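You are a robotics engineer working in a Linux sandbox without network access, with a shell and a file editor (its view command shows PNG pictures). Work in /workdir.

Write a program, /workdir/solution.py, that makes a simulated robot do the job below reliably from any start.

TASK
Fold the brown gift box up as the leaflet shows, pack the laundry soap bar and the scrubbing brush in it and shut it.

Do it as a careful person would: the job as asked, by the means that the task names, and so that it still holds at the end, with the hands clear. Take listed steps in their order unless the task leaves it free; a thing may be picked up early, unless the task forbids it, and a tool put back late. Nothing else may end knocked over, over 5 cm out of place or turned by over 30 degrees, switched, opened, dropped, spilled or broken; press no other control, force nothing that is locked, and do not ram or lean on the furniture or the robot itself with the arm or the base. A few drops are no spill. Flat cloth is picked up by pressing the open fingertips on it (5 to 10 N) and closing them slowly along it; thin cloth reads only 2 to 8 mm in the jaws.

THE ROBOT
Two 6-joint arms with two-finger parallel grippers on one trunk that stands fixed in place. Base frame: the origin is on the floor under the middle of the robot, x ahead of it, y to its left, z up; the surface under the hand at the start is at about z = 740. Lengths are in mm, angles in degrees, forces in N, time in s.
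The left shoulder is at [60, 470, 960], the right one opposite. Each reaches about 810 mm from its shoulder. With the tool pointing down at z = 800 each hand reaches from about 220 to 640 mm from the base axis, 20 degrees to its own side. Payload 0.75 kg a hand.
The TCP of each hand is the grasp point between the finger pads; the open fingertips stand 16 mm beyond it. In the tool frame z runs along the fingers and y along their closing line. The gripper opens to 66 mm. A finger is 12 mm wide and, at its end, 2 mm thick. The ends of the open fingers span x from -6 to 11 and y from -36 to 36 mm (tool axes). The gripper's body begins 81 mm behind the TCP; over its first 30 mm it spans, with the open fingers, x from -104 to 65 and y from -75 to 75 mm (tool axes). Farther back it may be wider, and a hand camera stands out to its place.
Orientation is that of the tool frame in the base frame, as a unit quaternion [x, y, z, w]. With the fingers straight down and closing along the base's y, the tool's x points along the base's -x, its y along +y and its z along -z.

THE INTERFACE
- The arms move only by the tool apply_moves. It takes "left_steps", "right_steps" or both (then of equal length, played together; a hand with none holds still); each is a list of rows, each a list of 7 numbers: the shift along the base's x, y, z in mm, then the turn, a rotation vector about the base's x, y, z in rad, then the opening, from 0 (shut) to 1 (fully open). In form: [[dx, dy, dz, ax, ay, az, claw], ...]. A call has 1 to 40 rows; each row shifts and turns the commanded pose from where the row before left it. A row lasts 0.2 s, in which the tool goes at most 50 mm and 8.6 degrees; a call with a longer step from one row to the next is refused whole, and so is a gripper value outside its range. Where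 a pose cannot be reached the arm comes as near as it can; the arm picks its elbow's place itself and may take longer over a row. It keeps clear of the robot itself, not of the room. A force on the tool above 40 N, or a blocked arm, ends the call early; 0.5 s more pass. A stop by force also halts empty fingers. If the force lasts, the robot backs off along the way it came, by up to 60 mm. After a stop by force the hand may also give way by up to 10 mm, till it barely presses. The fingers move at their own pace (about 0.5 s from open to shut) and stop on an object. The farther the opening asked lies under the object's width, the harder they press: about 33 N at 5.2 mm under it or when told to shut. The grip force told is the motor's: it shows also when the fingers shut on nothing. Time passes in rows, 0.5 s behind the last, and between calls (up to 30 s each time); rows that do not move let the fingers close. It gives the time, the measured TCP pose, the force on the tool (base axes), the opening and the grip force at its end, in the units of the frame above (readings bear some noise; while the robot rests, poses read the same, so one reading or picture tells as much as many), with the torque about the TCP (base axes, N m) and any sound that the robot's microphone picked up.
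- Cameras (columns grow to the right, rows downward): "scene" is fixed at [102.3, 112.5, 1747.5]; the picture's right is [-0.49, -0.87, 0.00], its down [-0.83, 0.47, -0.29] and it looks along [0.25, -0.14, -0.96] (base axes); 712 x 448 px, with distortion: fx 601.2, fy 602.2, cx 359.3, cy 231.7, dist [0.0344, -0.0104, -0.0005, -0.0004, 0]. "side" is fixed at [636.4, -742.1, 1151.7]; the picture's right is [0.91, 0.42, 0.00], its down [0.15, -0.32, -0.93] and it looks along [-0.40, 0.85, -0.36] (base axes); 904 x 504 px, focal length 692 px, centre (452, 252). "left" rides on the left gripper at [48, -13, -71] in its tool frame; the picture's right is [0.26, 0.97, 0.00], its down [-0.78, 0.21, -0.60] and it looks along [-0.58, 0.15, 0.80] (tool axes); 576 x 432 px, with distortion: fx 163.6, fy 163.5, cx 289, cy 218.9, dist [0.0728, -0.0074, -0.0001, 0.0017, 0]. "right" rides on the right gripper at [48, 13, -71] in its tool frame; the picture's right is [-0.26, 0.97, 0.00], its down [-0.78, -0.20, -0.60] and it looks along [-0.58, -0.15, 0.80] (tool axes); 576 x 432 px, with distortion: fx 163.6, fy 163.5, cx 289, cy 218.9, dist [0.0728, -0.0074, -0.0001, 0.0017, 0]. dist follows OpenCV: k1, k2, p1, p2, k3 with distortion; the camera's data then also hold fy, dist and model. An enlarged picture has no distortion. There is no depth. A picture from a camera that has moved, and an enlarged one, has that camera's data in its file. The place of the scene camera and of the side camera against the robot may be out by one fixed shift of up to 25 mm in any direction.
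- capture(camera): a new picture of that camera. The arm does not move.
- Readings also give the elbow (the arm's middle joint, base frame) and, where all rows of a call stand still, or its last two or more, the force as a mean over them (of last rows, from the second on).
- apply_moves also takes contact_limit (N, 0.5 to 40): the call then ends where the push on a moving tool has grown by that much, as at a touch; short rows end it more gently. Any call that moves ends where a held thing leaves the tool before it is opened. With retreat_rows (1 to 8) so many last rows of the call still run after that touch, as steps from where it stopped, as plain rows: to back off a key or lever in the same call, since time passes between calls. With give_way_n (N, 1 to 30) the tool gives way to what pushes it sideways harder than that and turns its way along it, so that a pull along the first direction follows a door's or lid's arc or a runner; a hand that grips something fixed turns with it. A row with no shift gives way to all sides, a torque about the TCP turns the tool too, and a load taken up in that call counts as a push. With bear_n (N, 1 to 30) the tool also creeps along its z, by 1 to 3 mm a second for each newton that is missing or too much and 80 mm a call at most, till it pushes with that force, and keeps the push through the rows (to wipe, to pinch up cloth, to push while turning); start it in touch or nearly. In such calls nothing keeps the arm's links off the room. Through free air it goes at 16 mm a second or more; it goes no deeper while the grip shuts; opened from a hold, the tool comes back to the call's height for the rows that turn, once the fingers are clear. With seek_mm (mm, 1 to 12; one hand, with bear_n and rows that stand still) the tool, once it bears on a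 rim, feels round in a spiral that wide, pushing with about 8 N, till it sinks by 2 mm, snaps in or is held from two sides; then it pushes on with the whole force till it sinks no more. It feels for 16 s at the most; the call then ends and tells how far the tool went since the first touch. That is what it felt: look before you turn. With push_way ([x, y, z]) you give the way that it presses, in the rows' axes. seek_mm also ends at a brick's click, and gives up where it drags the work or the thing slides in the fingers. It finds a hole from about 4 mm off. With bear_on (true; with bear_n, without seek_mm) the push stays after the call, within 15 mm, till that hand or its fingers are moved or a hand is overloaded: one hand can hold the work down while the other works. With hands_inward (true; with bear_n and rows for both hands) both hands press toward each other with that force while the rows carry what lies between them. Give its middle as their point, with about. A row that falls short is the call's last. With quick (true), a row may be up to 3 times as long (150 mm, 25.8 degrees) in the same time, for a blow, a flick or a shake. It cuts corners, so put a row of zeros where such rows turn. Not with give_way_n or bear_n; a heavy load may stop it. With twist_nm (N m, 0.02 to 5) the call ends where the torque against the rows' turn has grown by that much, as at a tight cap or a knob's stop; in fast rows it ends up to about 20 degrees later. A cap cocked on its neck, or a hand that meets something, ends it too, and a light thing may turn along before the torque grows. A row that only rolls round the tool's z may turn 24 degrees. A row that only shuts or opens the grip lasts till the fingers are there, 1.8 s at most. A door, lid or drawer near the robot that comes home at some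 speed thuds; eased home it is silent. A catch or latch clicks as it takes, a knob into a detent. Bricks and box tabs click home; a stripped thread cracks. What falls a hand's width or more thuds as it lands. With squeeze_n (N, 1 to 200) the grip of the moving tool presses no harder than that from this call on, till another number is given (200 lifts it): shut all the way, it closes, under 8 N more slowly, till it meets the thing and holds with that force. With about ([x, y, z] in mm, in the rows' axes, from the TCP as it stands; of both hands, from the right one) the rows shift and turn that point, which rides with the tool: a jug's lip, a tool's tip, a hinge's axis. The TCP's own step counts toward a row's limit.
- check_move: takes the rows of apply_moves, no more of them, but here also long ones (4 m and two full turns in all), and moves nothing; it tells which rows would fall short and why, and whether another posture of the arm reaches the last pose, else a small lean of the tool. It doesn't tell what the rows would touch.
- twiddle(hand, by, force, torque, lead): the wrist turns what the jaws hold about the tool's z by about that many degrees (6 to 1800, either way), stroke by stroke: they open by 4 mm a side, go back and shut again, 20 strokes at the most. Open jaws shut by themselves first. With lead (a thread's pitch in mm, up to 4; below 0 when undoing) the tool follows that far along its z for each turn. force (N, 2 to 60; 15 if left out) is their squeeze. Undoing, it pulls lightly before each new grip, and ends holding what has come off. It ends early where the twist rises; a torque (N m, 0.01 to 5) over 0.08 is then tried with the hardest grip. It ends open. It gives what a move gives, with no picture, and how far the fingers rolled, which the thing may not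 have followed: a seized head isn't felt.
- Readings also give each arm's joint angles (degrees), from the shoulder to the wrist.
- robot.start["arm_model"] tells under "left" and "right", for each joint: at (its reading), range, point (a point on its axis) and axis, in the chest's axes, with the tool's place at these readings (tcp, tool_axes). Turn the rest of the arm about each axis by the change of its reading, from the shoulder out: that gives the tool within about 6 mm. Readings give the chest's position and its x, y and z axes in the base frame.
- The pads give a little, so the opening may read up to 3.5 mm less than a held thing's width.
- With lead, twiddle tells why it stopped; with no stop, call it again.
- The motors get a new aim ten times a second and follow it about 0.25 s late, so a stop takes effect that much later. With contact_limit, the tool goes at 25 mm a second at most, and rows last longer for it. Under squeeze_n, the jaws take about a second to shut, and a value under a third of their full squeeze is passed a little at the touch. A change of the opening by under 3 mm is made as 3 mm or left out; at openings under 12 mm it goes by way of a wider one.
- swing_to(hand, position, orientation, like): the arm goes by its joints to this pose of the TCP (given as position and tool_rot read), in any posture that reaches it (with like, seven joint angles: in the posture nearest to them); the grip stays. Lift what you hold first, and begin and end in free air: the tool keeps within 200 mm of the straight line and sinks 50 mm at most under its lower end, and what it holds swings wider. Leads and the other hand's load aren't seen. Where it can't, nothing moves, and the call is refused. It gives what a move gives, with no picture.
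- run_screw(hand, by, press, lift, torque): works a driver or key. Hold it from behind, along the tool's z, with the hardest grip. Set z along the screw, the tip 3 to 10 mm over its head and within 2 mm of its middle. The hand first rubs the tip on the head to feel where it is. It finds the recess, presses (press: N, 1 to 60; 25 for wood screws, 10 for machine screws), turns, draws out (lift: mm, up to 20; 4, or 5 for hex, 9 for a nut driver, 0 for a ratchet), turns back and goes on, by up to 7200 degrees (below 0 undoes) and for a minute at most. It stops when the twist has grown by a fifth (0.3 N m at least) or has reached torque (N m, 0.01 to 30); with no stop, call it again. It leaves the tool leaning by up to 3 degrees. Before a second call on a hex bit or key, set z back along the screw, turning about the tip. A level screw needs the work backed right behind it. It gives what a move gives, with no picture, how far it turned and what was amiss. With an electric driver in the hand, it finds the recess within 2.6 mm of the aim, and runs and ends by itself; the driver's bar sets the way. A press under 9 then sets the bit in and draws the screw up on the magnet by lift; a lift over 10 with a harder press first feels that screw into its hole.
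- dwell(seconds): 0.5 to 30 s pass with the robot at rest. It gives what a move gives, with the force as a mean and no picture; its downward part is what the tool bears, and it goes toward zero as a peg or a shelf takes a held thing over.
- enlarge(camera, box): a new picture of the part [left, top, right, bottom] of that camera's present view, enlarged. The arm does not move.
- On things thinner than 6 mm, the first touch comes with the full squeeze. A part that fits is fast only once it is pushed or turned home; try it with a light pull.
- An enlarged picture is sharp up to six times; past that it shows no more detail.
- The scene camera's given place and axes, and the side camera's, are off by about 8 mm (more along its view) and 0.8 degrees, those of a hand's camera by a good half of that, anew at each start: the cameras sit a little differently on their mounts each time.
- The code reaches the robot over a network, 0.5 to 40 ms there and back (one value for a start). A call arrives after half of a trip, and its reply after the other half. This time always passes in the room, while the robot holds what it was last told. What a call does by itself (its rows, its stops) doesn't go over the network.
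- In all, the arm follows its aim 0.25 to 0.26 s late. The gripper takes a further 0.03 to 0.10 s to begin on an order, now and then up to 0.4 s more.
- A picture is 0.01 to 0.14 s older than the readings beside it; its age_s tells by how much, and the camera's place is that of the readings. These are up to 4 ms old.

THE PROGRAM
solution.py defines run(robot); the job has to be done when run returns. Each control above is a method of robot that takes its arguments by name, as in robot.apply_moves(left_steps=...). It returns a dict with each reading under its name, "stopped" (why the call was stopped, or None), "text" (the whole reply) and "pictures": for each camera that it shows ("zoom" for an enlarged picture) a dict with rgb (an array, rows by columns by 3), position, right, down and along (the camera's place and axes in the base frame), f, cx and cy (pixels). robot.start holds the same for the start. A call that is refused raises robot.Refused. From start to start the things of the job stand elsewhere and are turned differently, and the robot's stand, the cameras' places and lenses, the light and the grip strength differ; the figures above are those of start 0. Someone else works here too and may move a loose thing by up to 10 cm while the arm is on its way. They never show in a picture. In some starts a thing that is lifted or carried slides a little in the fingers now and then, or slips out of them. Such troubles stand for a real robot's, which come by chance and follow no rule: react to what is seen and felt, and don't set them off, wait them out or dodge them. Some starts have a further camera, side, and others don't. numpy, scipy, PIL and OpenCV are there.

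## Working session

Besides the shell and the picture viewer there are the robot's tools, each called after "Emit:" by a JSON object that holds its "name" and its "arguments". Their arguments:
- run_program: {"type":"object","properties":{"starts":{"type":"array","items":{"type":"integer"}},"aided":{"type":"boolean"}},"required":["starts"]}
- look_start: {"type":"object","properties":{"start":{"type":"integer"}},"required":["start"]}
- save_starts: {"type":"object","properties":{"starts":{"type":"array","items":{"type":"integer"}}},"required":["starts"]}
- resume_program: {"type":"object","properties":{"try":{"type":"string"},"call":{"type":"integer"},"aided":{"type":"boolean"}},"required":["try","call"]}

Start 0 reads:
t: 0.0
left_position: [338.3, 100.6, 1030.6]
left_tool_rot: [0.003, 1.0, 0.008, -0.005]
left_force: [0.4, 0.0, 0.5]
left_moment: [-0.02, -0.03, -0.01]
left_width: 66.0
left_grasp_force: 0.0
left_joint angles: [53.0, 21.7, 0.0, 65.7, 0.0, 93.7, 52.7]
left_elbow: [160.0, 337.1, 1217.0]
right_position: [309.3, -169.3, 1070.3]
right_tool_rot: [-0.002, 1.0, -0.003, -0.006]
right_force: [-0.5, -0.5, 0.9]
right_moment: [0.01, 0.03, -0.02]
right_width: 66.0
right_grasp_force: 0.0
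right_joint angles: [50.2, 6.7, 0.0, 79.7, 0.3, 94.4, 49.9]
right_elbow: [120.0, -397.9, 1251.0]
chest position: [-0.0, -0.0, 960.0]
chest axes: [[1.0, -0.0004, 0.0], [0.0004, 1.0, 0.0], [0.0, 0.0, 1.0]]
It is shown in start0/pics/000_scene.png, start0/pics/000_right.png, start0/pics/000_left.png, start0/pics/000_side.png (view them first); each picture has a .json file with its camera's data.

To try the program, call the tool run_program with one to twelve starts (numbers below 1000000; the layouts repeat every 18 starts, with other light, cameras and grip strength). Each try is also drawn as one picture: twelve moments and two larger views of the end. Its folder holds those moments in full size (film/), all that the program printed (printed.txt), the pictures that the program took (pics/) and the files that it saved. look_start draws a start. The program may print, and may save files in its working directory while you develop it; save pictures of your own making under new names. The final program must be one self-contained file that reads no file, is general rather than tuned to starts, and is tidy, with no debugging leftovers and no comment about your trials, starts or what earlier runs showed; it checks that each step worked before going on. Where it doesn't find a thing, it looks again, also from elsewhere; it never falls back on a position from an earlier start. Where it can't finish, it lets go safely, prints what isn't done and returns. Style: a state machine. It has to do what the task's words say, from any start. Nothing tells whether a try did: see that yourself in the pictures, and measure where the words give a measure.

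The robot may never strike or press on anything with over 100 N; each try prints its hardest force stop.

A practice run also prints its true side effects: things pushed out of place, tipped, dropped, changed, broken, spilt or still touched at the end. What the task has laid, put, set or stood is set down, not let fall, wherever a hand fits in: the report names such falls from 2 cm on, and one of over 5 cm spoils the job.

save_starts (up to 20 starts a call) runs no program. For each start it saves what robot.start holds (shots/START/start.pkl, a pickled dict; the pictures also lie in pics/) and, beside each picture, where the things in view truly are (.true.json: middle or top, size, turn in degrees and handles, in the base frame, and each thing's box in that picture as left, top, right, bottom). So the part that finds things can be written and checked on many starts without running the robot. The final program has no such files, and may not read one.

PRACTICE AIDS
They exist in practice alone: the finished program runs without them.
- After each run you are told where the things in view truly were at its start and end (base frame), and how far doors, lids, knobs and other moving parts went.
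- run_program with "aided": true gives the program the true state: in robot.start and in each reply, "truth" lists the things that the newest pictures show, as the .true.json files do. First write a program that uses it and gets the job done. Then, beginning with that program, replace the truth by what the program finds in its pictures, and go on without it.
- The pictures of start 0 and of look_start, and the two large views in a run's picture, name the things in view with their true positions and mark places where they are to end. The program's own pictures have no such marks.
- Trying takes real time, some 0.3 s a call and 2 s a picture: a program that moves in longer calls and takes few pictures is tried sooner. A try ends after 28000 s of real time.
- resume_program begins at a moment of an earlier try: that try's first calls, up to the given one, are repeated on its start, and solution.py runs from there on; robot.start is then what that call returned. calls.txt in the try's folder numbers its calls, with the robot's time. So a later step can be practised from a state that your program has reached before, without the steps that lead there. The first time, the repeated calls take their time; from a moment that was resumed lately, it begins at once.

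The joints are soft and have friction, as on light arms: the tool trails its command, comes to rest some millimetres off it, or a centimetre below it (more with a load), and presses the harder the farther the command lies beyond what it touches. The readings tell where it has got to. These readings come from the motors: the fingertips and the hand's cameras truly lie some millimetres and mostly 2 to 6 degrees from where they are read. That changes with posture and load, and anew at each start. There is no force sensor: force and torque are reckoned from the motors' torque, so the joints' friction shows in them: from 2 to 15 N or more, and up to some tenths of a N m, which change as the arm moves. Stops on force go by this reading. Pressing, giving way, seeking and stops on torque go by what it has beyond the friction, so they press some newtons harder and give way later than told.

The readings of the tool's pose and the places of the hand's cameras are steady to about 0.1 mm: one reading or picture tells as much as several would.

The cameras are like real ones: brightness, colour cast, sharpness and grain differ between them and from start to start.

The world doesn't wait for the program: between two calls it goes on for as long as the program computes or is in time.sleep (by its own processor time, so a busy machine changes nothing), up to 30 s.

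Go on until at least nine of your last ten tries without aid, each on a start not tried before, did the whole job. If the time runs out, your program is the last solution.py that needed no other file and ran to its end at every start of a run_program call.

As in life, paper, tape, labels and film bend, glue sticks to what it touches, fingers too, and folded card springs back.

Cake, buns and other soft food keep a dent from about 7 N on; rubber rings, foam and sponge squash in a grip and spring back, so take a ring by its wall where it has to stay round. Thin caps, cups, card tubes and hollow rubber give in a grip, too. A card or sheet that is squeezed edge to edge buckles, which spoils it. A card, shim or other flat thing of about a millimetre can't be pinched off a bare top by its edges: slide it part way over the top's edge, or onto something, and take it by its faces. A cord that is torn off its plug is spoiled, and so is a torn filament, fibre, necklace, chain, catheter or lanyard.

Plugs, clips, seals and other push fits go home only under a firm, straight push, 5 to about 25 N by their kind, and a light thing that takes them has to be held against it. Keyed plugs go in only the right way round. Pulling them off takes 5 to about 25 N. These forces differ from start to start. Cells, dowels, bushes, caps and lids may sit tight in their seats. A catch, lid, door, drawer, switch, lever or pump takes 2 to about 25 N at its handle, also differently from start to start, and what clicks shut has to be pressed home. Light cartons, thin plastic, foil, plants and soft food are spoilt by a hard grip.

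```bash
cd /workdir; ls -laR . | head -50; cat start0/pics/*.json; nproc; free -g; python3 --version
```

```text
.:
total 16
drwxr-xr-x  4 agent agent 4096 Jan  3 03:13 .
drwxr-xr-x 22 root  root  4096 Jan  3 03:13 ..
drwxr-xr-x  2 agent agent 4096 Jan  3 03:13 pics
drwxr-xr-x  3 agent agent 4096 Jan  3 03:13 start0

./pics:
total 8
drwxr-xr-x 2 agent agent 4096 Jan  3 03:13 .
drwxr-xr-x 4 agent agent 4096 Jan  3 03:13 ..

./start0:
total 12
drwxr-xr-x 3 agent agent 4096 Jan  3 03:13 .
drwxr-xr-x 4 agent agent 4096 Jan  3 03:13 ..
drwxr-xr-x 2 agent agent 4096 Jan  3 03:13 pics

./start0/pics:
total 1792
drwxr-xr-x 2 agent agent   4096 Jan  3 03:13 .
drwxr-xr-x 3 agent agent   4096 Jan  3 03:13 ..
-rw-r--r-- 1 agent agent    274 Jan  1  1970 000_left.json
-rw-r--r-- 1 agent agent 366193 Jan  1  1970 000_left.png
-rw-r--r-- 1 agent agent    277 Jan  1  1970 000_right.json
-rw-r--r-- 1 agent agent 289306 Jan  1  1970 000_right.png
-rw-r--r-- 1 agent agent    277 Jan  1  1970 000_scene.json
-rw-r--r-- 1 agent agent 438873 Jan  1  1970 000_scene.png
-rw-r--r-- 1 agent agent    196 Jan  1  1970 000_side.json
-rw-r--r-- 1 agent agent 704716 Jan  1  1970 000_side.png
{"position": [289.5, 87.3, 1101.4], "right": [-0.2518, 0.9677, 0.0162], "down": [0.7822, 0.1937, 0.5923], "along": [0.5699, 0.1618, -0.8056], "f": 163.6, "cx": 289.0, "cy": 218.9, "fy": 163.5, "dist": [0.0728, -0.0074, -0.0001, 0.0017, 0], "model": "radial", "age_s": 0.045}{"position": [262.1, -156.8, 1142.1], "right": [0.2513, 0.9678, -0.0112], "down": [0.7833, -0.1966, 0.5897], "along": [0.5685, -0.157, -0.8076], "f": 163.6, "cx": 289.0, "cy": 218.9, "fy": 163.5, "dist": [0.0728, -0.0074, -0.0001, 0.0017, 0], "model": "radial", "age_s": 0.046}{"position": [102.3, 112.5, 1747.5], "right": [-0.4946, -0.8691, 0.0],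 "down": [-0.8316, 0.4732, -0.2908], "along": [0.2527, -0.1438, -0.9568], "f": 601.2, "cx": 359.3, "cy": 231.7, "fy": 602.2, "dist": [0.0344, -0.0104, -0.0005, -0.0004, 0], "model": "radial", "age_s": 0.055}{"position": [636.4, -742.1, 1151.7], "right": [0.9054, 0.4245, 0.0], "down": [0.1518, -0.3238, -0.9339], "along": [-0.3964, 0.8456, -0.3576], "f": 692.4, "cx": 452.0, "cy": 252.0, "age_s": 0.086}2
               total        used        free      shared  buff/cache   available
Mem:               3           0           3           0           0           3
Swap:              0           0           0
Python 3.13.15
```

View /workdir/start0/pics/000_scene.png

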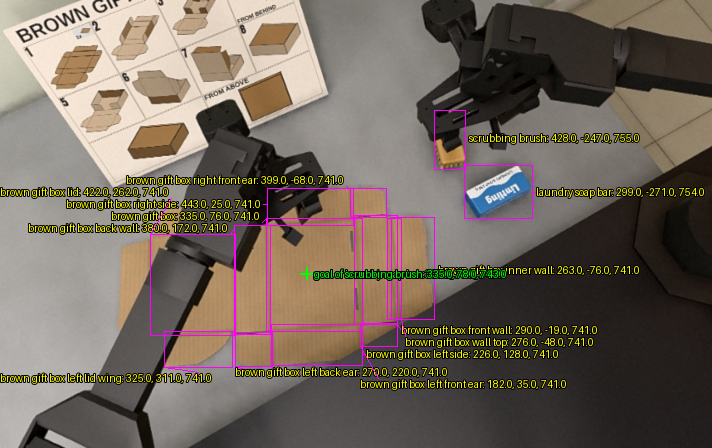

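View /workdir/start0/pics/000_side.png

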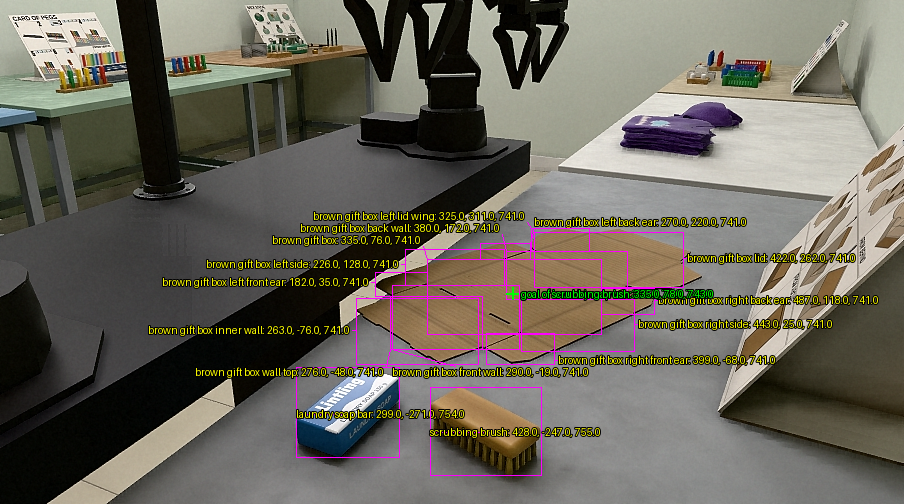

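View /workdir/start0/pics/000_left.png

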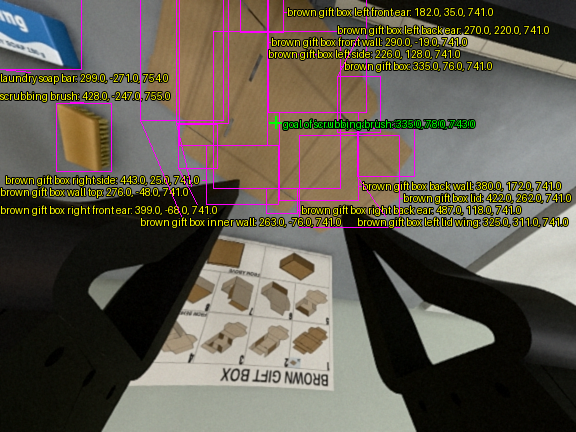

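View /workdir/start0/pics/000_right.png

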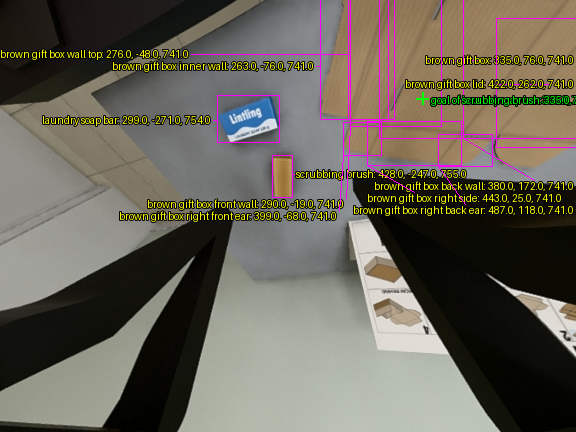

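Emit:
{"name": "save_starts", "arguments": {"starts": [0,1,2,3,4,5,6,7,8,9,10,11,12,13,14,15,16,17]}}

```text
shots/0: start.pkl, pics/000_scene.true.json, pics/000_right.true.json, pics/000_left.true.json, pics/000_side.true.json
shots/1: start.pkl, pics/000_scene.true.json, pics/000_right.true.json, pics/000_left.true.json, pics/000_side.true.json
shots/2: start.pkl, pics/000_scene.true.json, pics/000_right.true.json, pics/000_left.true.json, pics/000_side.true.json
shots/3: start.pkl, pics/000_scene.true.json, pics/000_right.true.json, pics/000_left.true.json, pics/000_side.true.json
shots/4: start.pkl, pics/000_scene.true.json, pics/000_right.true.json, pics/000_left.true.json, pics/000_side.true.json
shots/5: start.pkl, pics/000_scene.true.json, pics/000_right.true.json, pics/000_left.true.json, pics/000_side.true.json
shots/6: start.pkl, pics/000_scene.true.json, pics/000_right.true.json, pics/000_left.true.json, pics/000_side.true.json
shots/7: start.pkl, pics/000_scene.true.json, pics/000_right.true.json, pics/000_left.true.json, pics/000_side.true.json
shots/8: start.pkl, pics/000_scene.true.json, pics/000_right.true.json, pics/000_left.true.json, pics/000_side.true.json
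shots/9: start.pkl, pics/000_scene.true.json, pics/000_right.true.json, pics/000_left.true.json, pics/000_side.true.json
shots/10: start.pkl, pics/000_scene.true.json, pics/000_right.true.json, pics/000_left.true.json, pics/000_side.true.json
shots/11: start.pkl, pics/000_scene.true.json, pics/000_right.true.json, pics/000_left.true.json, pics/000_side.true.json
shots/12: start.pkl, pics/000_scene.true.json, pics/000_right.true.json, pics/000_left.true.json, pics/000_side.true.json
shots/13: start.pkl, pics/000_scene.true.json, pics/000_right.true.json, pics/000_left.true.json, pics/000_side.true.json
shots/14: start.pkl, pics/000_scene.true.json, pics/000_right.true.json, pics/000_left.true.json, pics/000_side.true.json
shots/15: start.pkl, pics/000_scene.true.json, pics/000_right.true.json, pics/000_left.true.json, pics/000_side.true.json
shots/16: start.pkl, pics/000_scene.true.json, pics/000_right.true.json, pics/000_left.true.json, pics/000_side.true.json
shots/17: start.pkl, pics/000_scene.true.json, pics/000_right.true.json, pics/000_left.true.json, pics/000_side.true.json
```

```bash
cd /workdir; ls shots/0 shots/0/pics; cat shots/0/pics/000_scene.true.json; echo; cat shots/0/pics/000_side.true.json; python3 -c "
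import pickle
s=pickle.load(open('shots/0/start.pkl','rb'))
for k,v in s.items():
    if k=='pictures':
        for c,p in v.items(): print(c,{a:(b if a!='rgb' else b.shape) for a,b in p.items()})
    else: print(k,':',v)
"; pip list 2>/dev/null
```

```text
shots/0:
pics
start.pkl

shots/0/pics:
000_left.json
000_left.png
000_left.true.json
000_right.json
000_right.png
000_right.true.json
000_scene.json
000_scene.png
000_scene.true.json
000_side.json
000_side.png
000_side.true.json
{"time_s": 0.0, "things": [{"name": "brown gift box", "centre": [335.0, 76.0, 741.0], "size": [183.0, 153.0, 3.0], "yaw": -25.0, "tilt": 0, "foot_top_z": [740.0, 743.0], "box": [266, 218, 362, 331]}, {"name": "laundry soap bar", "centre": [299.0, -271.0, 754.0], "size": [105.0, 48.0, 28.0], "yaw": 88.0, "tilt": 0, "foot_top_z": [740.0, 768.0], "box": [464, 165, 532, 218]}, {"name": "brown gift box inside", "top": [335.0, 78.0, 743.0], "size": [156.0, 116.0], "yaw": -25.0}, {"name": "scrubbing brush", "centre": [428.0, -247.0, 755.0], "size": [100.0, 44.0, 31.0], "yaw": -18.0, "tilt": 0, "foot_top_z": [740.0, 771.0], "box": [434, 110, 465, 169]}, {"name": "brown gift box back wall", "centre": [380.0, 172.0, 741.0], "moves": "turns", "axis": [0.9, -0.43, 0.0], "pivot": [367.0, 146.0, 741.0], "now": -0.0, "shut_open": [90.0, 0.0], "box": [234, 225, 270, 334]}, {"name": "brown gift box left side", "centre": [226.0, 128.0, 741.0], "moves": "turns", "axis": [0.43, 0.9, 0.0], "pivot": [252.0, 115.0, 741.0], "now": -0.0, "shut_open": [90.0, 0.0], "box": [271, 324, 362, 365]}, {"name": "brown gift box right side", "centre": [443.0, 25.0, 741.0], "moves": "turns", "axis": [-0.43, -0.9, 0.0], "pivot": [417.0, 37.0, 741.0], "now": -0.0, "shut_open": [90.0, 0.0], "box": [267, 188, 353, 225]}, {"name": "brown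 gift box front wall", "centre": [290.0, -19.0, 741.0], "moves": "turns", "axis": [-0.9, 0.43, 0.0], "pivot": [302.0, 7.0, 741.0], "now": -0.0, "shut_open": [90.0, 0.0], "box": [354, 215, 397, 324]}, {"name": "brown gift box left back ear", "centre": [270.0, 220.0, 741.0], "handles": [[290.0, 236.0, 741.0]], "moves": "turns", "axis": [0.9, -0.43, 0.0], "pivot": [257.0, 194.0, 741.0], "now": 0.0, "shut_open": [90.0, 0.0], "box": [235, 332, 272, 366]}, {"name": "brown gift box right back ear", "centre": [487.0, 118.0, 741.0], "handles": [[493.0, 140.0, 741.0]], "moves": "turns", "axis": [0.9, -0.43, 0.0], "pivot": [475.0, 91.0, 741.0], "now": 0.0, "shut_open": [90.0, 0.0]}, {"name": "brown gift box wall top", "centre": [276.0, -48.0, 741.0], "moves": "turns", "axis": [-0.9, 0.43, 0.0], "pivot": [278.0, -44.0, 741.0], "now": -0.0, "shut_open": [90.0, 0.0], "box": [387, 218, 401, 319]}, {"name": "brown gift box left front ear", "centre": [182.0, 35.0, 741.0], "handles": [[183.0, 10.0, 741.0]], "moves": "turns", "axis": [-0.9, 0.43, 0.0], "pivot": [194.0, 62.0, 741.0], "now": -0.0, "shut_open": [90.0, 0.0], "box": [360, 323, 397, 346]}, {"name": "brown gift box lid", "centre": [422.0, 262.0, 741.0], "moves": "turns", "axis": [0.9, -0.43, 0.0], "pivot": [392.0, 197.0, 741.0], "now": 0.0, "shut_open": [90.0, 0.0], "box": [150, 234, 235, 335]}, {"name": "brown gift box right front ear", "centre": [399.0, -68.0, 741.0], "handles": [[386.0, -86.0, 741.0]], "moves": "turns", "axis": [-0.9, 0.43, 0.0], "pivot": [413.0, -41.0, 741.0], "now": -0.0, "shut_open": [90.0, 0.0], "box": [350, 188, 386, 217]}, {"name": "brown gift box inner wall", "centre": [263.0, -76.0, 741.0], "handles": [[254.0, -94.0, 741.0]], "moves": "turns", "axis": [-0.9, 0.43, 0.0], "pivot": [275.0, -51.0, 741.0],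 "now": -0.0, "shut_open": [90.0, 0.0], "box": [391, 217, 434, 319]}, {"name": "brown gift box left lid wing", "centre": [325.0, 311.0, 741.0], "handles": [[314.0, 332.0, 741.0]], "moves": "turns", "axis": [0.43, 0.9, 0.0], "pivot": [344.0, 299.0, 741.0], "now": 0.0, "shut_open": [90.0, 0.0], "box": [164, 331, 232, 367]}]}
{"time_s": 0.0, "things": [{"name": "brown gift box", "centre": [335.0, 76.0, 741.0], "size": [183.0, 153.0, 3.0], "yaw": -25.0, "tilt": 0, "foot_top_z": [740.0, 743.0], "box": [427, 259, 601, 334]}, {"name": "laundry soap bar", "centre": [299.0, -271.0, 754.0], "size": [105.0, 48.0, 28.0], "yaw": 88.0, "tilt": 0, "foot_top_z": [740.0, 768.0], "box": [296, 367, 399, 457]}, {"name": "brown gift box inside", "top": [335.0, 78.0, 743.0], "size": [156.0, 116.0], "yaw": -25.0}, {"name": "scrubbing brush", "centre": [428.0, -247.0, 755.0], "size": [100.0, 44.0, 31.0], "yaw": -18.0, "tilt": 0, "foot_top_z": [740.0, 771.0], "box": [430, 387, 541, 475]}, {"name": "brown gift box back wall", "centre": [380.0, 172.0, 741.0], "moves": "turns", "axis": [0.9, -0.43, 0.0], "pivot": [367.0, 146.0, 741.0], "now": -0.0, "shut_open": [90.0, 0.0], "box": [506, 251, 627, 299]}, {"name": "brown gift box left side", "centre": [226.0, 128.0, 741.0], "moves": "turns", "axis": [0.43, 0.9, 0.0], "pivot": [252.0, 115.0, 741.0], "now": -0.0, "shut_open": [90.0, 0.0], "box": [405, 249, 504, 285]}, {"name": "brown gift box right side", "centre": [443.0, 25.0, 741.0], "moves": "turns", "axis": [-0.43, -0.9, 0.0], "pivot": [417.0, 37.0, 741.0], "now": -0.0, "shut_open": [90.0, 0.0], "box": [521, 299, 634, 351]}, {"name": "brown gift box front wall", "centre": [290.0, -19.0, 741.0], "moves": "turns", "axis": [-0.9, 0.43, 0.0], "pivot": [302.0, 7.0, 741.0], "now": -0.0, "shut_open": [90.0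, 0.0], "box": [392, 285, 519, 349]}, {"name": "brown gift box left back ear", "centre": [270.0, 220.0, 741.0], "handles": [[290.0, 236.0, 741.0]], "moves": "turns", "axis": [0.9, -0.43, 0.0], "pivot": [257.0, 194.0, 741.0], "now": 0.0, "shut_open": [90.0, 0.0], "box": [480, 243, 530, 259]}, {"name": "brown gift box right back ear", "centre": [487.0, 118.0, 741.0], "handles": [[493.0, 140.0, 741.0]], "moves": "turns", "axis": [0.9, -0.43, 0.0], "pivot": [475.0, 91.0, 741.0], "now": 0.0, "shut_open": [90.0, 0.0], "box": [601, 288, 654, 314]}, {"name": "brown gift box wall top", "centre": [276.0, -48.0, 741.0], "moves": "turns", "axis": [-0.9, 0.43, 0.0], "pivot": [278.0, -44.0, 741.0], "now": -0.0, "shut_open": [90.0, 0.0], "box": [390, 296, 482, 349]}, {"name": "brown gift box left front ear", "centre": [182.0, 35.0, 741.0], "handles": [[183.0, 10.0, 741.0]], "moves": "turns", "axis": [-0.9, 0.43, 0.0], "pivot": [194.0, 62.0, 741.0], "now": -0.0, "shut_open": [90.0, 0.0], "box": [375, 272, 427, 296]}, {"name": "brown gift box lid", "centre": [422.0, 262.0, 741.0], "moves": "turns", "axis": [0.9, -0.43, 0.0], "pivot": [392.0, 197.0, 741.0], "now": 0.0, "shut_open": [90.0, 0.0], "box": [534, 232, 683, 287]}, {"name": "brown gift box right front ear", "centre": [399.0, -68.0, 741.0], "handles": [[386.0, -86.0, 741.0]], "moves": "turns", "axis": [-0.9, 0.43, 0.0], "pivot": [413.0, -41.0, 741.0], "now": -0.0, "shut_open": [90.0, 0.0], "box": [486, 333, 554, 364]}, {"name": "brown gift box inner wall", "centre": [263.0, -76.0, 741.0], "handles": [[254.0, -94.0, 741.0]], "moves": "turns", "axis": [-0.9, 0.43, 0.0], "pivot": [275.0, -51.0, 741.0], "now": -0.0, "shut_open": [90.0, 0.0], "box": [356, 298, 478, 364]}, {"name": "brown gift box left lid wing", "centre": [325.0, 311.0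, 741.0], "handles": [[314.0, 332.0, 741.0]], "moves": "turns", "axis": [0.43, 0.9, 0.0], "pivot": [344.0, 299.0, 741.0], "now": 0.0, "shut_open": [90.0, 0.0], "box": [531, 228, 589, 251]}]}stopped : None
text : t: 0.0
left_position: [338.3, 100.6, 1030.6]
left_tool_rot: [0.003, 1.0, 0.008, -0.005]
left_force: [0.4, 0.0, 0.5]
left_moment: [-0.02, -0.03, -0.01]
left_width: 66.0
left_grasp_force: 0.0
left_joint angles: [53.0, 21.7, 0.0, 65.7, 0.0, 93.7, 52.7]
left_elbow: [160.0, 337.1, 1217.0]
right_position: [309.3, -169.3, 1070.3]
right_tool_rot: [-0.002, 1.0, -0.003, -0.006]
right_force: [-0.5, -0.5, 0.9]
right_moment: [0.01, 0.03, -0.02]
right_width: 66.0
right_grasp_force: 0.0
right_joint angles: [50.2, 6.7, 0.0, 79.7, 0.3, 94.4, 49.9]
right_elbow: [120.0, -397.9, 1251.0]
chest position: [-0.0, -0.0, 960.0]
chest axes: [[1.0, -0.0004, 0.0], [0.0004, 1.0, 0.0], [0.0, 0.0, 1.0]]
t : 0.0
left_position : [338.3, 100.6, 1030.6]
left_tool_rot : [0.003, 1.0, 0.008, -0.005]
left_force : [0.4, 0.0, 0.5]
left_moment : [-0.02, -0.03, -0.01]
left_width : 66.0
left_grasp_force : 0.0
left_joint angles : [53.0, 21.7, 0.0, 65.7, 0.0, 93.7, 52.7]
left_elbow : [160.0, 337.1, 1217.0]
right_position : [309.3, -169.3, 1070.3]
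right_tool_rot : [-0.002, 1.0, -0.003, -0.006]
right_force : [-0.5, -0.5, 0.9]
right_moment : [0.01, 0.03, -0.02]
right_width : 66.0
right_grasp_force : 0.0
right_joint angles : [50.2, 6.7, 0.0, 79.7, 0.3, 94.4, 49.9]
right_elbow : [120.0, -397.9, 1251.0]
chest position : [-0.0, -0.0, 960.0]
chest axes : [[1.0, -0.0004, 0.0], [0.0004, 1.0, 0.0], [0.0, 0.0, 1.0]]
scene {'position': array([ 102.3,  112.5, 1747.5]), 'right': array([-0.4946, -0.8691,  0.    ]), 'down': array([-0.8316,  0.4732, -0.2908]), 'along': array([ 0.2527, -0.1438, -0.9568]), 'f': 601.2, 'cx': 359.3, 'cy': 231.7, 'fy': 602.2, 'dist': array([ 0.0344, -0.0104, -0.0005, -0.0004,  0.    ]), 'model': 'radial', 'age_s': 0.055, 'rgb': (448, 712, 3)}
right {'position': array([ 262.1, -156.8, 1142.1]), 'right': array([ 0.2513,  0.9678, -0.0112]), 'down': array([ 0.7833, -0.1966,  0.5897]), 'along': array([ 0.5685, -0.157 , -0.8076]), 'f': 163.6, 'cx': 289.0, 'cy': 218.9, 'fy': 163.5, 'dist': array([ 0.0728, -0.0074, -0.0001,  0.0017,  0.    ]), 'model': 'radial', 'age_s': 0.046, 'rgb': (432, 576, 3)}
left {'position': array([ 289.5,   87.3, 1101.4]), 'right': array([-0.2518,  0.9677,  0.0162]), 'down': array([0.7822, 0.1937, 0.5923]), 'along': array([ 0.5699,  0.1618, -0.8056]), 'f': 163.6, 'cx': 289.0, 'cy': 218.9, 'fy': 163.5, 'dist': array([ 0.0728, -0.0074, -0.0001,  0.0017,  0.    ]), 'model': 'radial', 'age_s': 0.045, 'rgb': (432, 576, 3)}
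side {'position': array([ 636.4, -742.1, 1151.7]), 'right': array([0.9054, 0.4245, 0.    ]), 'down': array([ 0.1518, -0.3238, -0.9339]), 'along': array([-0.3964,  0.8456, -0.3576]), 'f': 692.4, 'cx': 452.0, 'cy': 252.0, 'age_s': 0.086, 'rgb': (504, 904, 3)}
arm_model : {'left': {'at': [53.02, 21.72, 0.0, 65.66, -0.01, 93.69, 52.72], 'range': [[-175.0, 175.0], [-104.0, 70.0], [0.0, 0.0], [2.0, 178.0], [-175.0, 175.0], [-105.0, 126.0], [-175.0, 175.0]], 'point': [[60.0, 470.0, -48.1], [60.0, 470.0, 0.0], [60.0, 470.0, 0.0], [160.1, 337.1, 256.7], [280.2, 177.5, 265.8], [340.3, 97.7, 270.4], [339.2, 99.3, 165.6]], 'axis': [[0.0, 0.0, -1.0], [0.7989, 0.6015, 0.0], [0.0, 0.0, 0.0], [0.7989, 0.6015, 0.0], [-0.6009, 0.798, -0.0457], [0.7989, 0.6015, 0.0002], [0.0111, -0.015, 0.9998]], 'slides': [False, False, False, False, False, False, False], 'tcp': [338.2, 100.7, 70.7], 'tool_axes': [[-0.9999, 0.0043, 0.0103], [0.0045, 0.9999, 0.015], [-0.0103, 0.015, -0.9998]]}, 'right': {'at': [50.21, 6.72, 0.0, 79.66, 0.28, 94.45, 49.92], 'range': [[-175.0, 175.0], [-104.0, 70.0], [0.0, 0.0], [2.0, 178.0], [-175.0, 175.0], [-105.0, 126.0], [-175.0, 175.0]], 'point': [[60.0, -470.0, -48.0], [60.0, -470.0, 0.0], [60.0, -470.0, 0.0], [120.3, -397.6, 291.0], [248.1, -244.2, 303.6], [311.9, -167.6, 310.0], [310.6, -168.4, 205.2]], 'axis': [[0.0, 0.0, 1.0], [-0.7684, 0.64, 0.0], [0.0, 0.0, 0.0], [-0.7684, 0.64, 0.0], [0.6387, 0.7668, 0.0633], [-0.7685, 0.6398, 0.0049], [-0.0129, -0.0079, -0.9999]], 'slides': [False, False, False, False, False, False, False], 'tcp': [309.4, -169.1, 110.2], 'tool_axes': [[-0.9999, -0.0045, 0.0121], [-0.0046, 1.0, -0.0078], [-0.0121, -0.0079, -0.9999]]}}
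```

```bash
cd /workdir; python3 -c "
import pickle,json,numpy as np
from PIL import Image
ims=[]
for i in range(18):
    s=pickle.load(open(f'shots/{i}/start.pkl','rb'))
    ims.append(s['pictures']['scene']['rgb'])
    th={}
    import glob
    for f in glob.glob(f'shots/{i}/pics/*.true.json'):
        for t in json.load(open(f))['things']: th[t['name']]=t
    print(i,list(s['pictures']), s['pictures']['scene']['position'], s['pictures']['scene']['rgb'].shape, s['chest position'], s['left_position'], s['right_position'])
    for n,t in th.items():
        if 'moves' not in t: print('   ',n,t.get('centre',t.get('top')),t['size'],t['yaw'])
for k in range(3):
    H=max(a.shape[0] for a in ims);W=max(a.shape[1] for a in ims)
    M=np.zeros((H*3,W*2,3),np.uint8)
    for j in range(6):
        a=ims[k*6+j]; M[(j//2)*H:(j//2)*H+a.shape[0],(j%2)*W:(j%2)*W+a.shape[1]]=a
    Image.fromarray(M).save(f'pics/m{k}.png')
"
```

```text
0 ['scene', 'right', 'left', 'side'] [ 102.3  112.5 1747.5] (448, 712, 3) [-0.0, -0.0, 960.0] [338.3, 100.6, 1030.6] [309.3, -169.3, 1070.3]
    brown gift box [335.0, 76.0, 741.0] [183.0, 153.0, 3.0] -25.0
    laundry soap bar [299.0, -271.0, 754.0] [105.0, 48.0, 28.0] 88.0
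    brown gift box inside [335.0, 78.0, 743.0] [156.0, 116.0] -25.0
    scrubbing brush [428.0, -247.0, 755.0] [100.0, 44.0, 31.0] -18.0
1 ['scene', 'right', 'left', 'side'] [ 364.8 -138.6 1752.6] (448, 712, 3) [0.2, -0.1, 960.0] [321.8, 144.8, 1064.9] [375.6, -179.9, 987.5]
    brown gift box [353.0, 105.0, 741.0] [183.0, 153.0, 3.0] 32.0
    laundry soap bar [486.0, -139.0, 754.0] [105.0, 48.0, 28.0] 98.0
    brown gift box inside [352.0, 107.0, 743.0] [156.0, 116.0] 32.0
    scrubbing brush [595.0, -107.0, 755.0] [100.0, 44.0, 31.0] -58.0
2 ['scene', 'right', 'left', 'side'] [  88.4  -30.4 2058.4] (448, 712, 3) [0.0, -0.0, 959.8] [388.6, 263.8, 994.2] [281.0, -61.3, 1062.9]
    brown gift box [441.0, 229.0, 741.0] [183.0, 153.0, 3.0] 59.0
    laundry soap bar [592.0, -75.0, 754.0] [105.0, 48.0, 28.0] 164.0
    brown gift box inside [439.0, 230.0, 743.0] [156.0, 116.0] 59.0
    scrubbing brush [432.0, -23.0, 755.0] [100.0, 44.0, 31.0] -107.0
3 ['scene', 'right', 'left', 'side'] [  30.3 -334.5 2214.7] (448, 712, 3) [-0.1, 0.0, 960.0] [342.5, 78.7, 966.7] [278.7, -758.4, 1009.0]
    brown gift box [429.0, 33.0, 741.0] [183.0, 153.0, 3.0] -4.0
    laundry soap bar [600.0, -265.0, 754.0] [105.0, 48.0, 28.0] 159.0
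    brown gift box inside [429.0, 34.0, 743.0] [156.0, 116.0] -4.0
    scrubbing brush [469.0, -245.0, 755.0] [100.0, 44.0, 31.0] -35.0
4 ['scene', 'right', 'left', 'side'] [ 141.  -215.3 1918.8] (448, 712, 3) [0.2, -0.0, 959.8] [348.1, 52.7, 1000.7] [275.4, -760.4, 989.8]
    brown gift box [490.0, 21.0, 741.0] [183.0, 153.0, 3.0] 4.0
    laundry soap bar [438.0, -277.0, 754.0] [105.0, 48.0, 28.0] -160.0
    brown gift box inside [490.0, 23.0, 743.0] [156.0, 116.0] 4.0
    scrubbing brush [594.0, -252.0, 755.0] [100.0, 44.0, 31.0] 152.0
5 ['scene', 'right', 'left', 'side'] [  95.3  -79.6 2100.6] (448, 712, 3) [-0.0, -0.1, 960.0] [352.1, 7.5, 1000.7] [429.7, -345.2, 1068.5]
    brown gift box [468.0, -27.0, 741.0] [183.0, 153.0, 3.0] -5.0
    laundry soap bar [328.0, -262.0, 754.0] [105.0, 48.0, 28.0] -50.0
    brown gift box inside [468.0, -25.0, 743.0] [156.0, 116.0] -5.0
    scrubbing brush [510.0, -340.0, 755.0] [100.0, 44.0, 31.0] 28.0
6 ['scene', 'right', 'left', 'side'] [  69.5 -158.2 1717.5] (448, 712, 3) [-0.0, 0.0, 960.0] [344.2, 75.5, 1007.6] [444.0, -343.8, 1013.2]
    brown gift box [366.0, 19.0, 741.0] [183.0, 153.0, 3.0] -17.0
    laundry soap bar [292.0, -232.0, 754.0] [105.0, 48.0, 28.0] 177.0
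    brown gift box inside [367.0, 21.0, 743.0] [156.0, 116.0] -17.0
    scrubbing brush [474.0, -276.0, 755.0] [100.0, 44.0, 31.0] -43.0
7 ['scene', 'right', 'left', 'side'] [ 251.4 -175.  1722.6] (448, 712, 3) [-0.1, 0.0, 960.0] [344.7, 74.1, 1039.8] [417.1, -315.3, 1038.8]
    brown gift box [450.0, 24.0, 741.0] [183.0, 153.0, 3.0] -2.0
    laundry soap bar [411.0, -309.0, 754.0] [105.0, 48.0, 28.0] -38.0
    brown gift box inside [450.0, 26.0, 743.0] [156.0, 116.0] -2.0
    scrubbing brush [617.0, -281.0, 755.0] [100.0, 44.0, 31.0] -100.0
8 ['scene', 'right', 'left', 'side'] [ 449.8 -129.3 1769.9] (448, 712, 3) [-0.1, 0.0, 959.9] [288.4, -2.4, 1045.9] [381.4, -373.8, 1051.1]
    brown gift box [372.0, -11.0, 741.0] [183.0, 153.0, 3.0] -12.0
    laundry soap bar [309.0, -364.0, 754.0] [105.0, 48.0, 28.0] -177.0
    brown gift box inside [372.0, -9.0, 743.0] [156.0, 116.0] -12.0
    scrubbing brush [487.0, -254.0, 755.0] [100.0, 44.0, 31.0] -123.0
9 ['scene', 'right', 'left', 'side'] [ 197.3 -105.  1949.7] (448, 712, 3) [-0.1, -0.1, 960.0] [320.1, 149.1, 1036.6] [332.8, -708.7, 1010.5]
    brown gift box [405.0, 123.0, 741.0] [183.0, 153.0, 3.0] 78.0
    laundry soap bar [567.0, -108.0, 754.0] [105.0, 48.0, 28.0] -90.0
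    brown gift box inside [403.0, 124.0, 743.0] [156.0, 116.0] 78.0
    scrubbing brush [696.0, -182.0, 755.0] [100.0, 44.0, 31.0] 119.0
10 ['scene', 'right', 'left', 'side'] [ 161.9   21.6 1786.6] (448, 712, 3) [0.1, 0.0, 960.0] [350.6, 30.4, 1028.0] [375.2, -414.3, 985.3]
    brown gift box [368.0, 22.0, 741.0] [183.0, 153.0, 3.0] -15.0
    laundry soap bar [268.0, -358.0, 754.0] [105.0, 48.0, 28.0] -53.0
    brown gift box inside [368.0, 24.0, 743.0] [156.0, 116.0] -15.0
    scrubbing brush [529.0, -373.0, 755.0] [100.0, 44.0, 31.0] 176.0
11 ['scene', 'right', 'left', 'side'] [ 228.1   52.  1740.9] (448, 712, 3) [0.0, -0.0, 960.2] [328.9, 128.9, 1030.2] [413.7, -283.0, 994.3]
    brown gift box [323.0, 115.0, 741.0] [183.0, 153.0, 3.0] -170.0
    laundry soap bar [389.0, -311.0, 754.0] [105.0, 48.0, 28.0] 79.0
    brown gift box inside [323.0, 113.0, 743.0] [156.0, 116.0] -170.0
    scrubbing brush [521.0, -266.0, 755.0] [100.0, 44.0, 31.0] 75.0
12 ['scene', 'right', 'left', 'side'] [ 161.8 -339.8 2010.5] (448, 712, 3) [-0.2, -0.1, 960.1] [326.0, 133.0, 1005.0] [400.9, -200.7, 967.4]
    brown gift box [440.0, 101.0, 741.0] [183.0, 153.0, 3.0] -1.0
    laundry soap bar [421.0, -251.0, 754.0] [105.0, 48.0, 28.0] -123.0
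    brown gift box inside [440.0, 103.0, 743.0] [156.0, 116.0] -1.0
    scrubbing brush [598.0, -252.0, 755.0] [100.0, 44.0, 31.0] 65.0
13 ['scene', 'right', 'left', 'side'] [ 394.4 -145.5 1733.3] (448, 712, 3) [-0.0, 0.0, 960.1] [337.0, 246.2, 1064.1] [349.3, -44.9, 1034.3]
    brown gift box [284.0, 198.0, 741.0] [183.0, 153.0, 3.0] -167.0
    laundry soap bar [520.0, -171.0, 754.0] [105.0, 48.0, 28.0] -135.0
    brown gift box inside [284.0, 196.0, 743.0] [156.0, 116.0] -167.0
    scrubbing brush [571.0, 114.0, 755.0] [100.0, 44.0, 31.0] 113.0
14 ['scene', 'right', 'left', 'side'] [ 312.7 -460.1 2233.8] (448, 712, 3) [0.1, 0.0, 960.1] [352.0, 223.9, 979.0] [374.5, -648.0, 960.9]
    brown gift box [313.0, 175.0, 741.0] [183.0, 153.0, 3.0] 18.0
    laundry soap bar [611.0, -104.0, 754.0] [105.0, 48.0, 28.0] 79.0
    brown gift box inside [313.0, 177.0, 743.0] [156.0, 116.0] 18.0
    scrubbing brush [538.0, 77.0, 755.0] [100.0, 44.0, 31.0] 39.0
15 ['scene', 'right', 'left', 'side'] [ 187.6 -100.5 1781.9] (448, 712, 3) [0.1, 0.2, 959.9] [338.3, 100.5, 993.6] [349.4, -227.9, 1009.6]
    brown gift box [398.0, 58.0, 741.0] [183.0, 153.0, 3.0] 38.0
    laundry soap bar [357.0, -330.0, 754.0] [105.0, 48.0, 28.0] 12.0
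    brown gift box inside [397.0, 60.0, 743.0] [156.0, 116.0] 38.0
    scrubbing brush [336.0, -225.0, 755.0] [100.0, 44.0, 31.0] 8.0
16 ['scene', 'right', 'left', 'side'] [ -49.4   75.3 2032.2] (448, 712, 3) [0.2, -0.1, 960.1] [351.6, 17.9, 991.1] [405.0, -367.1, 1075.3]
    brown gift box [358.0, 32.0, 741.0] [183.0, 153.0, 3.0] 1.0
    laundry soap bar [393.0, -266.0, 754.0] [105.0, 48.0, 28.0] 144.0
    brown gift box inside [358.0, 34.0, 743.0] [156.0, 116.0] 1.0
    scrubbing brush [552.0, -363.0, 755.0] [100.0, 44.0, 31.0] 79.0
17 ['scene', 'right', 'left', 'side'] [1590.5 -629.9 1185.2] (448, 712, 3) [-0.1, 0.1, 960.0] [336.7, 248.2, 1075.8] [373.8, -652.4, 1054.5]
    brown gift box [349.0, 199.0, 741.0] [183.0, 153.0, 3.0] 74.0
    laundry soap bar [448.0, -23.0, 754.0] [105.0, 48.0, 28.0] -142.0
    brown gift box inside [348.0, 199.0, 743.0] [156.0, 116.0] 74.0
    scrubbing brush [604.0, -97.0, 755.0] [100.0, 44.0, 31.0] -167.0
```

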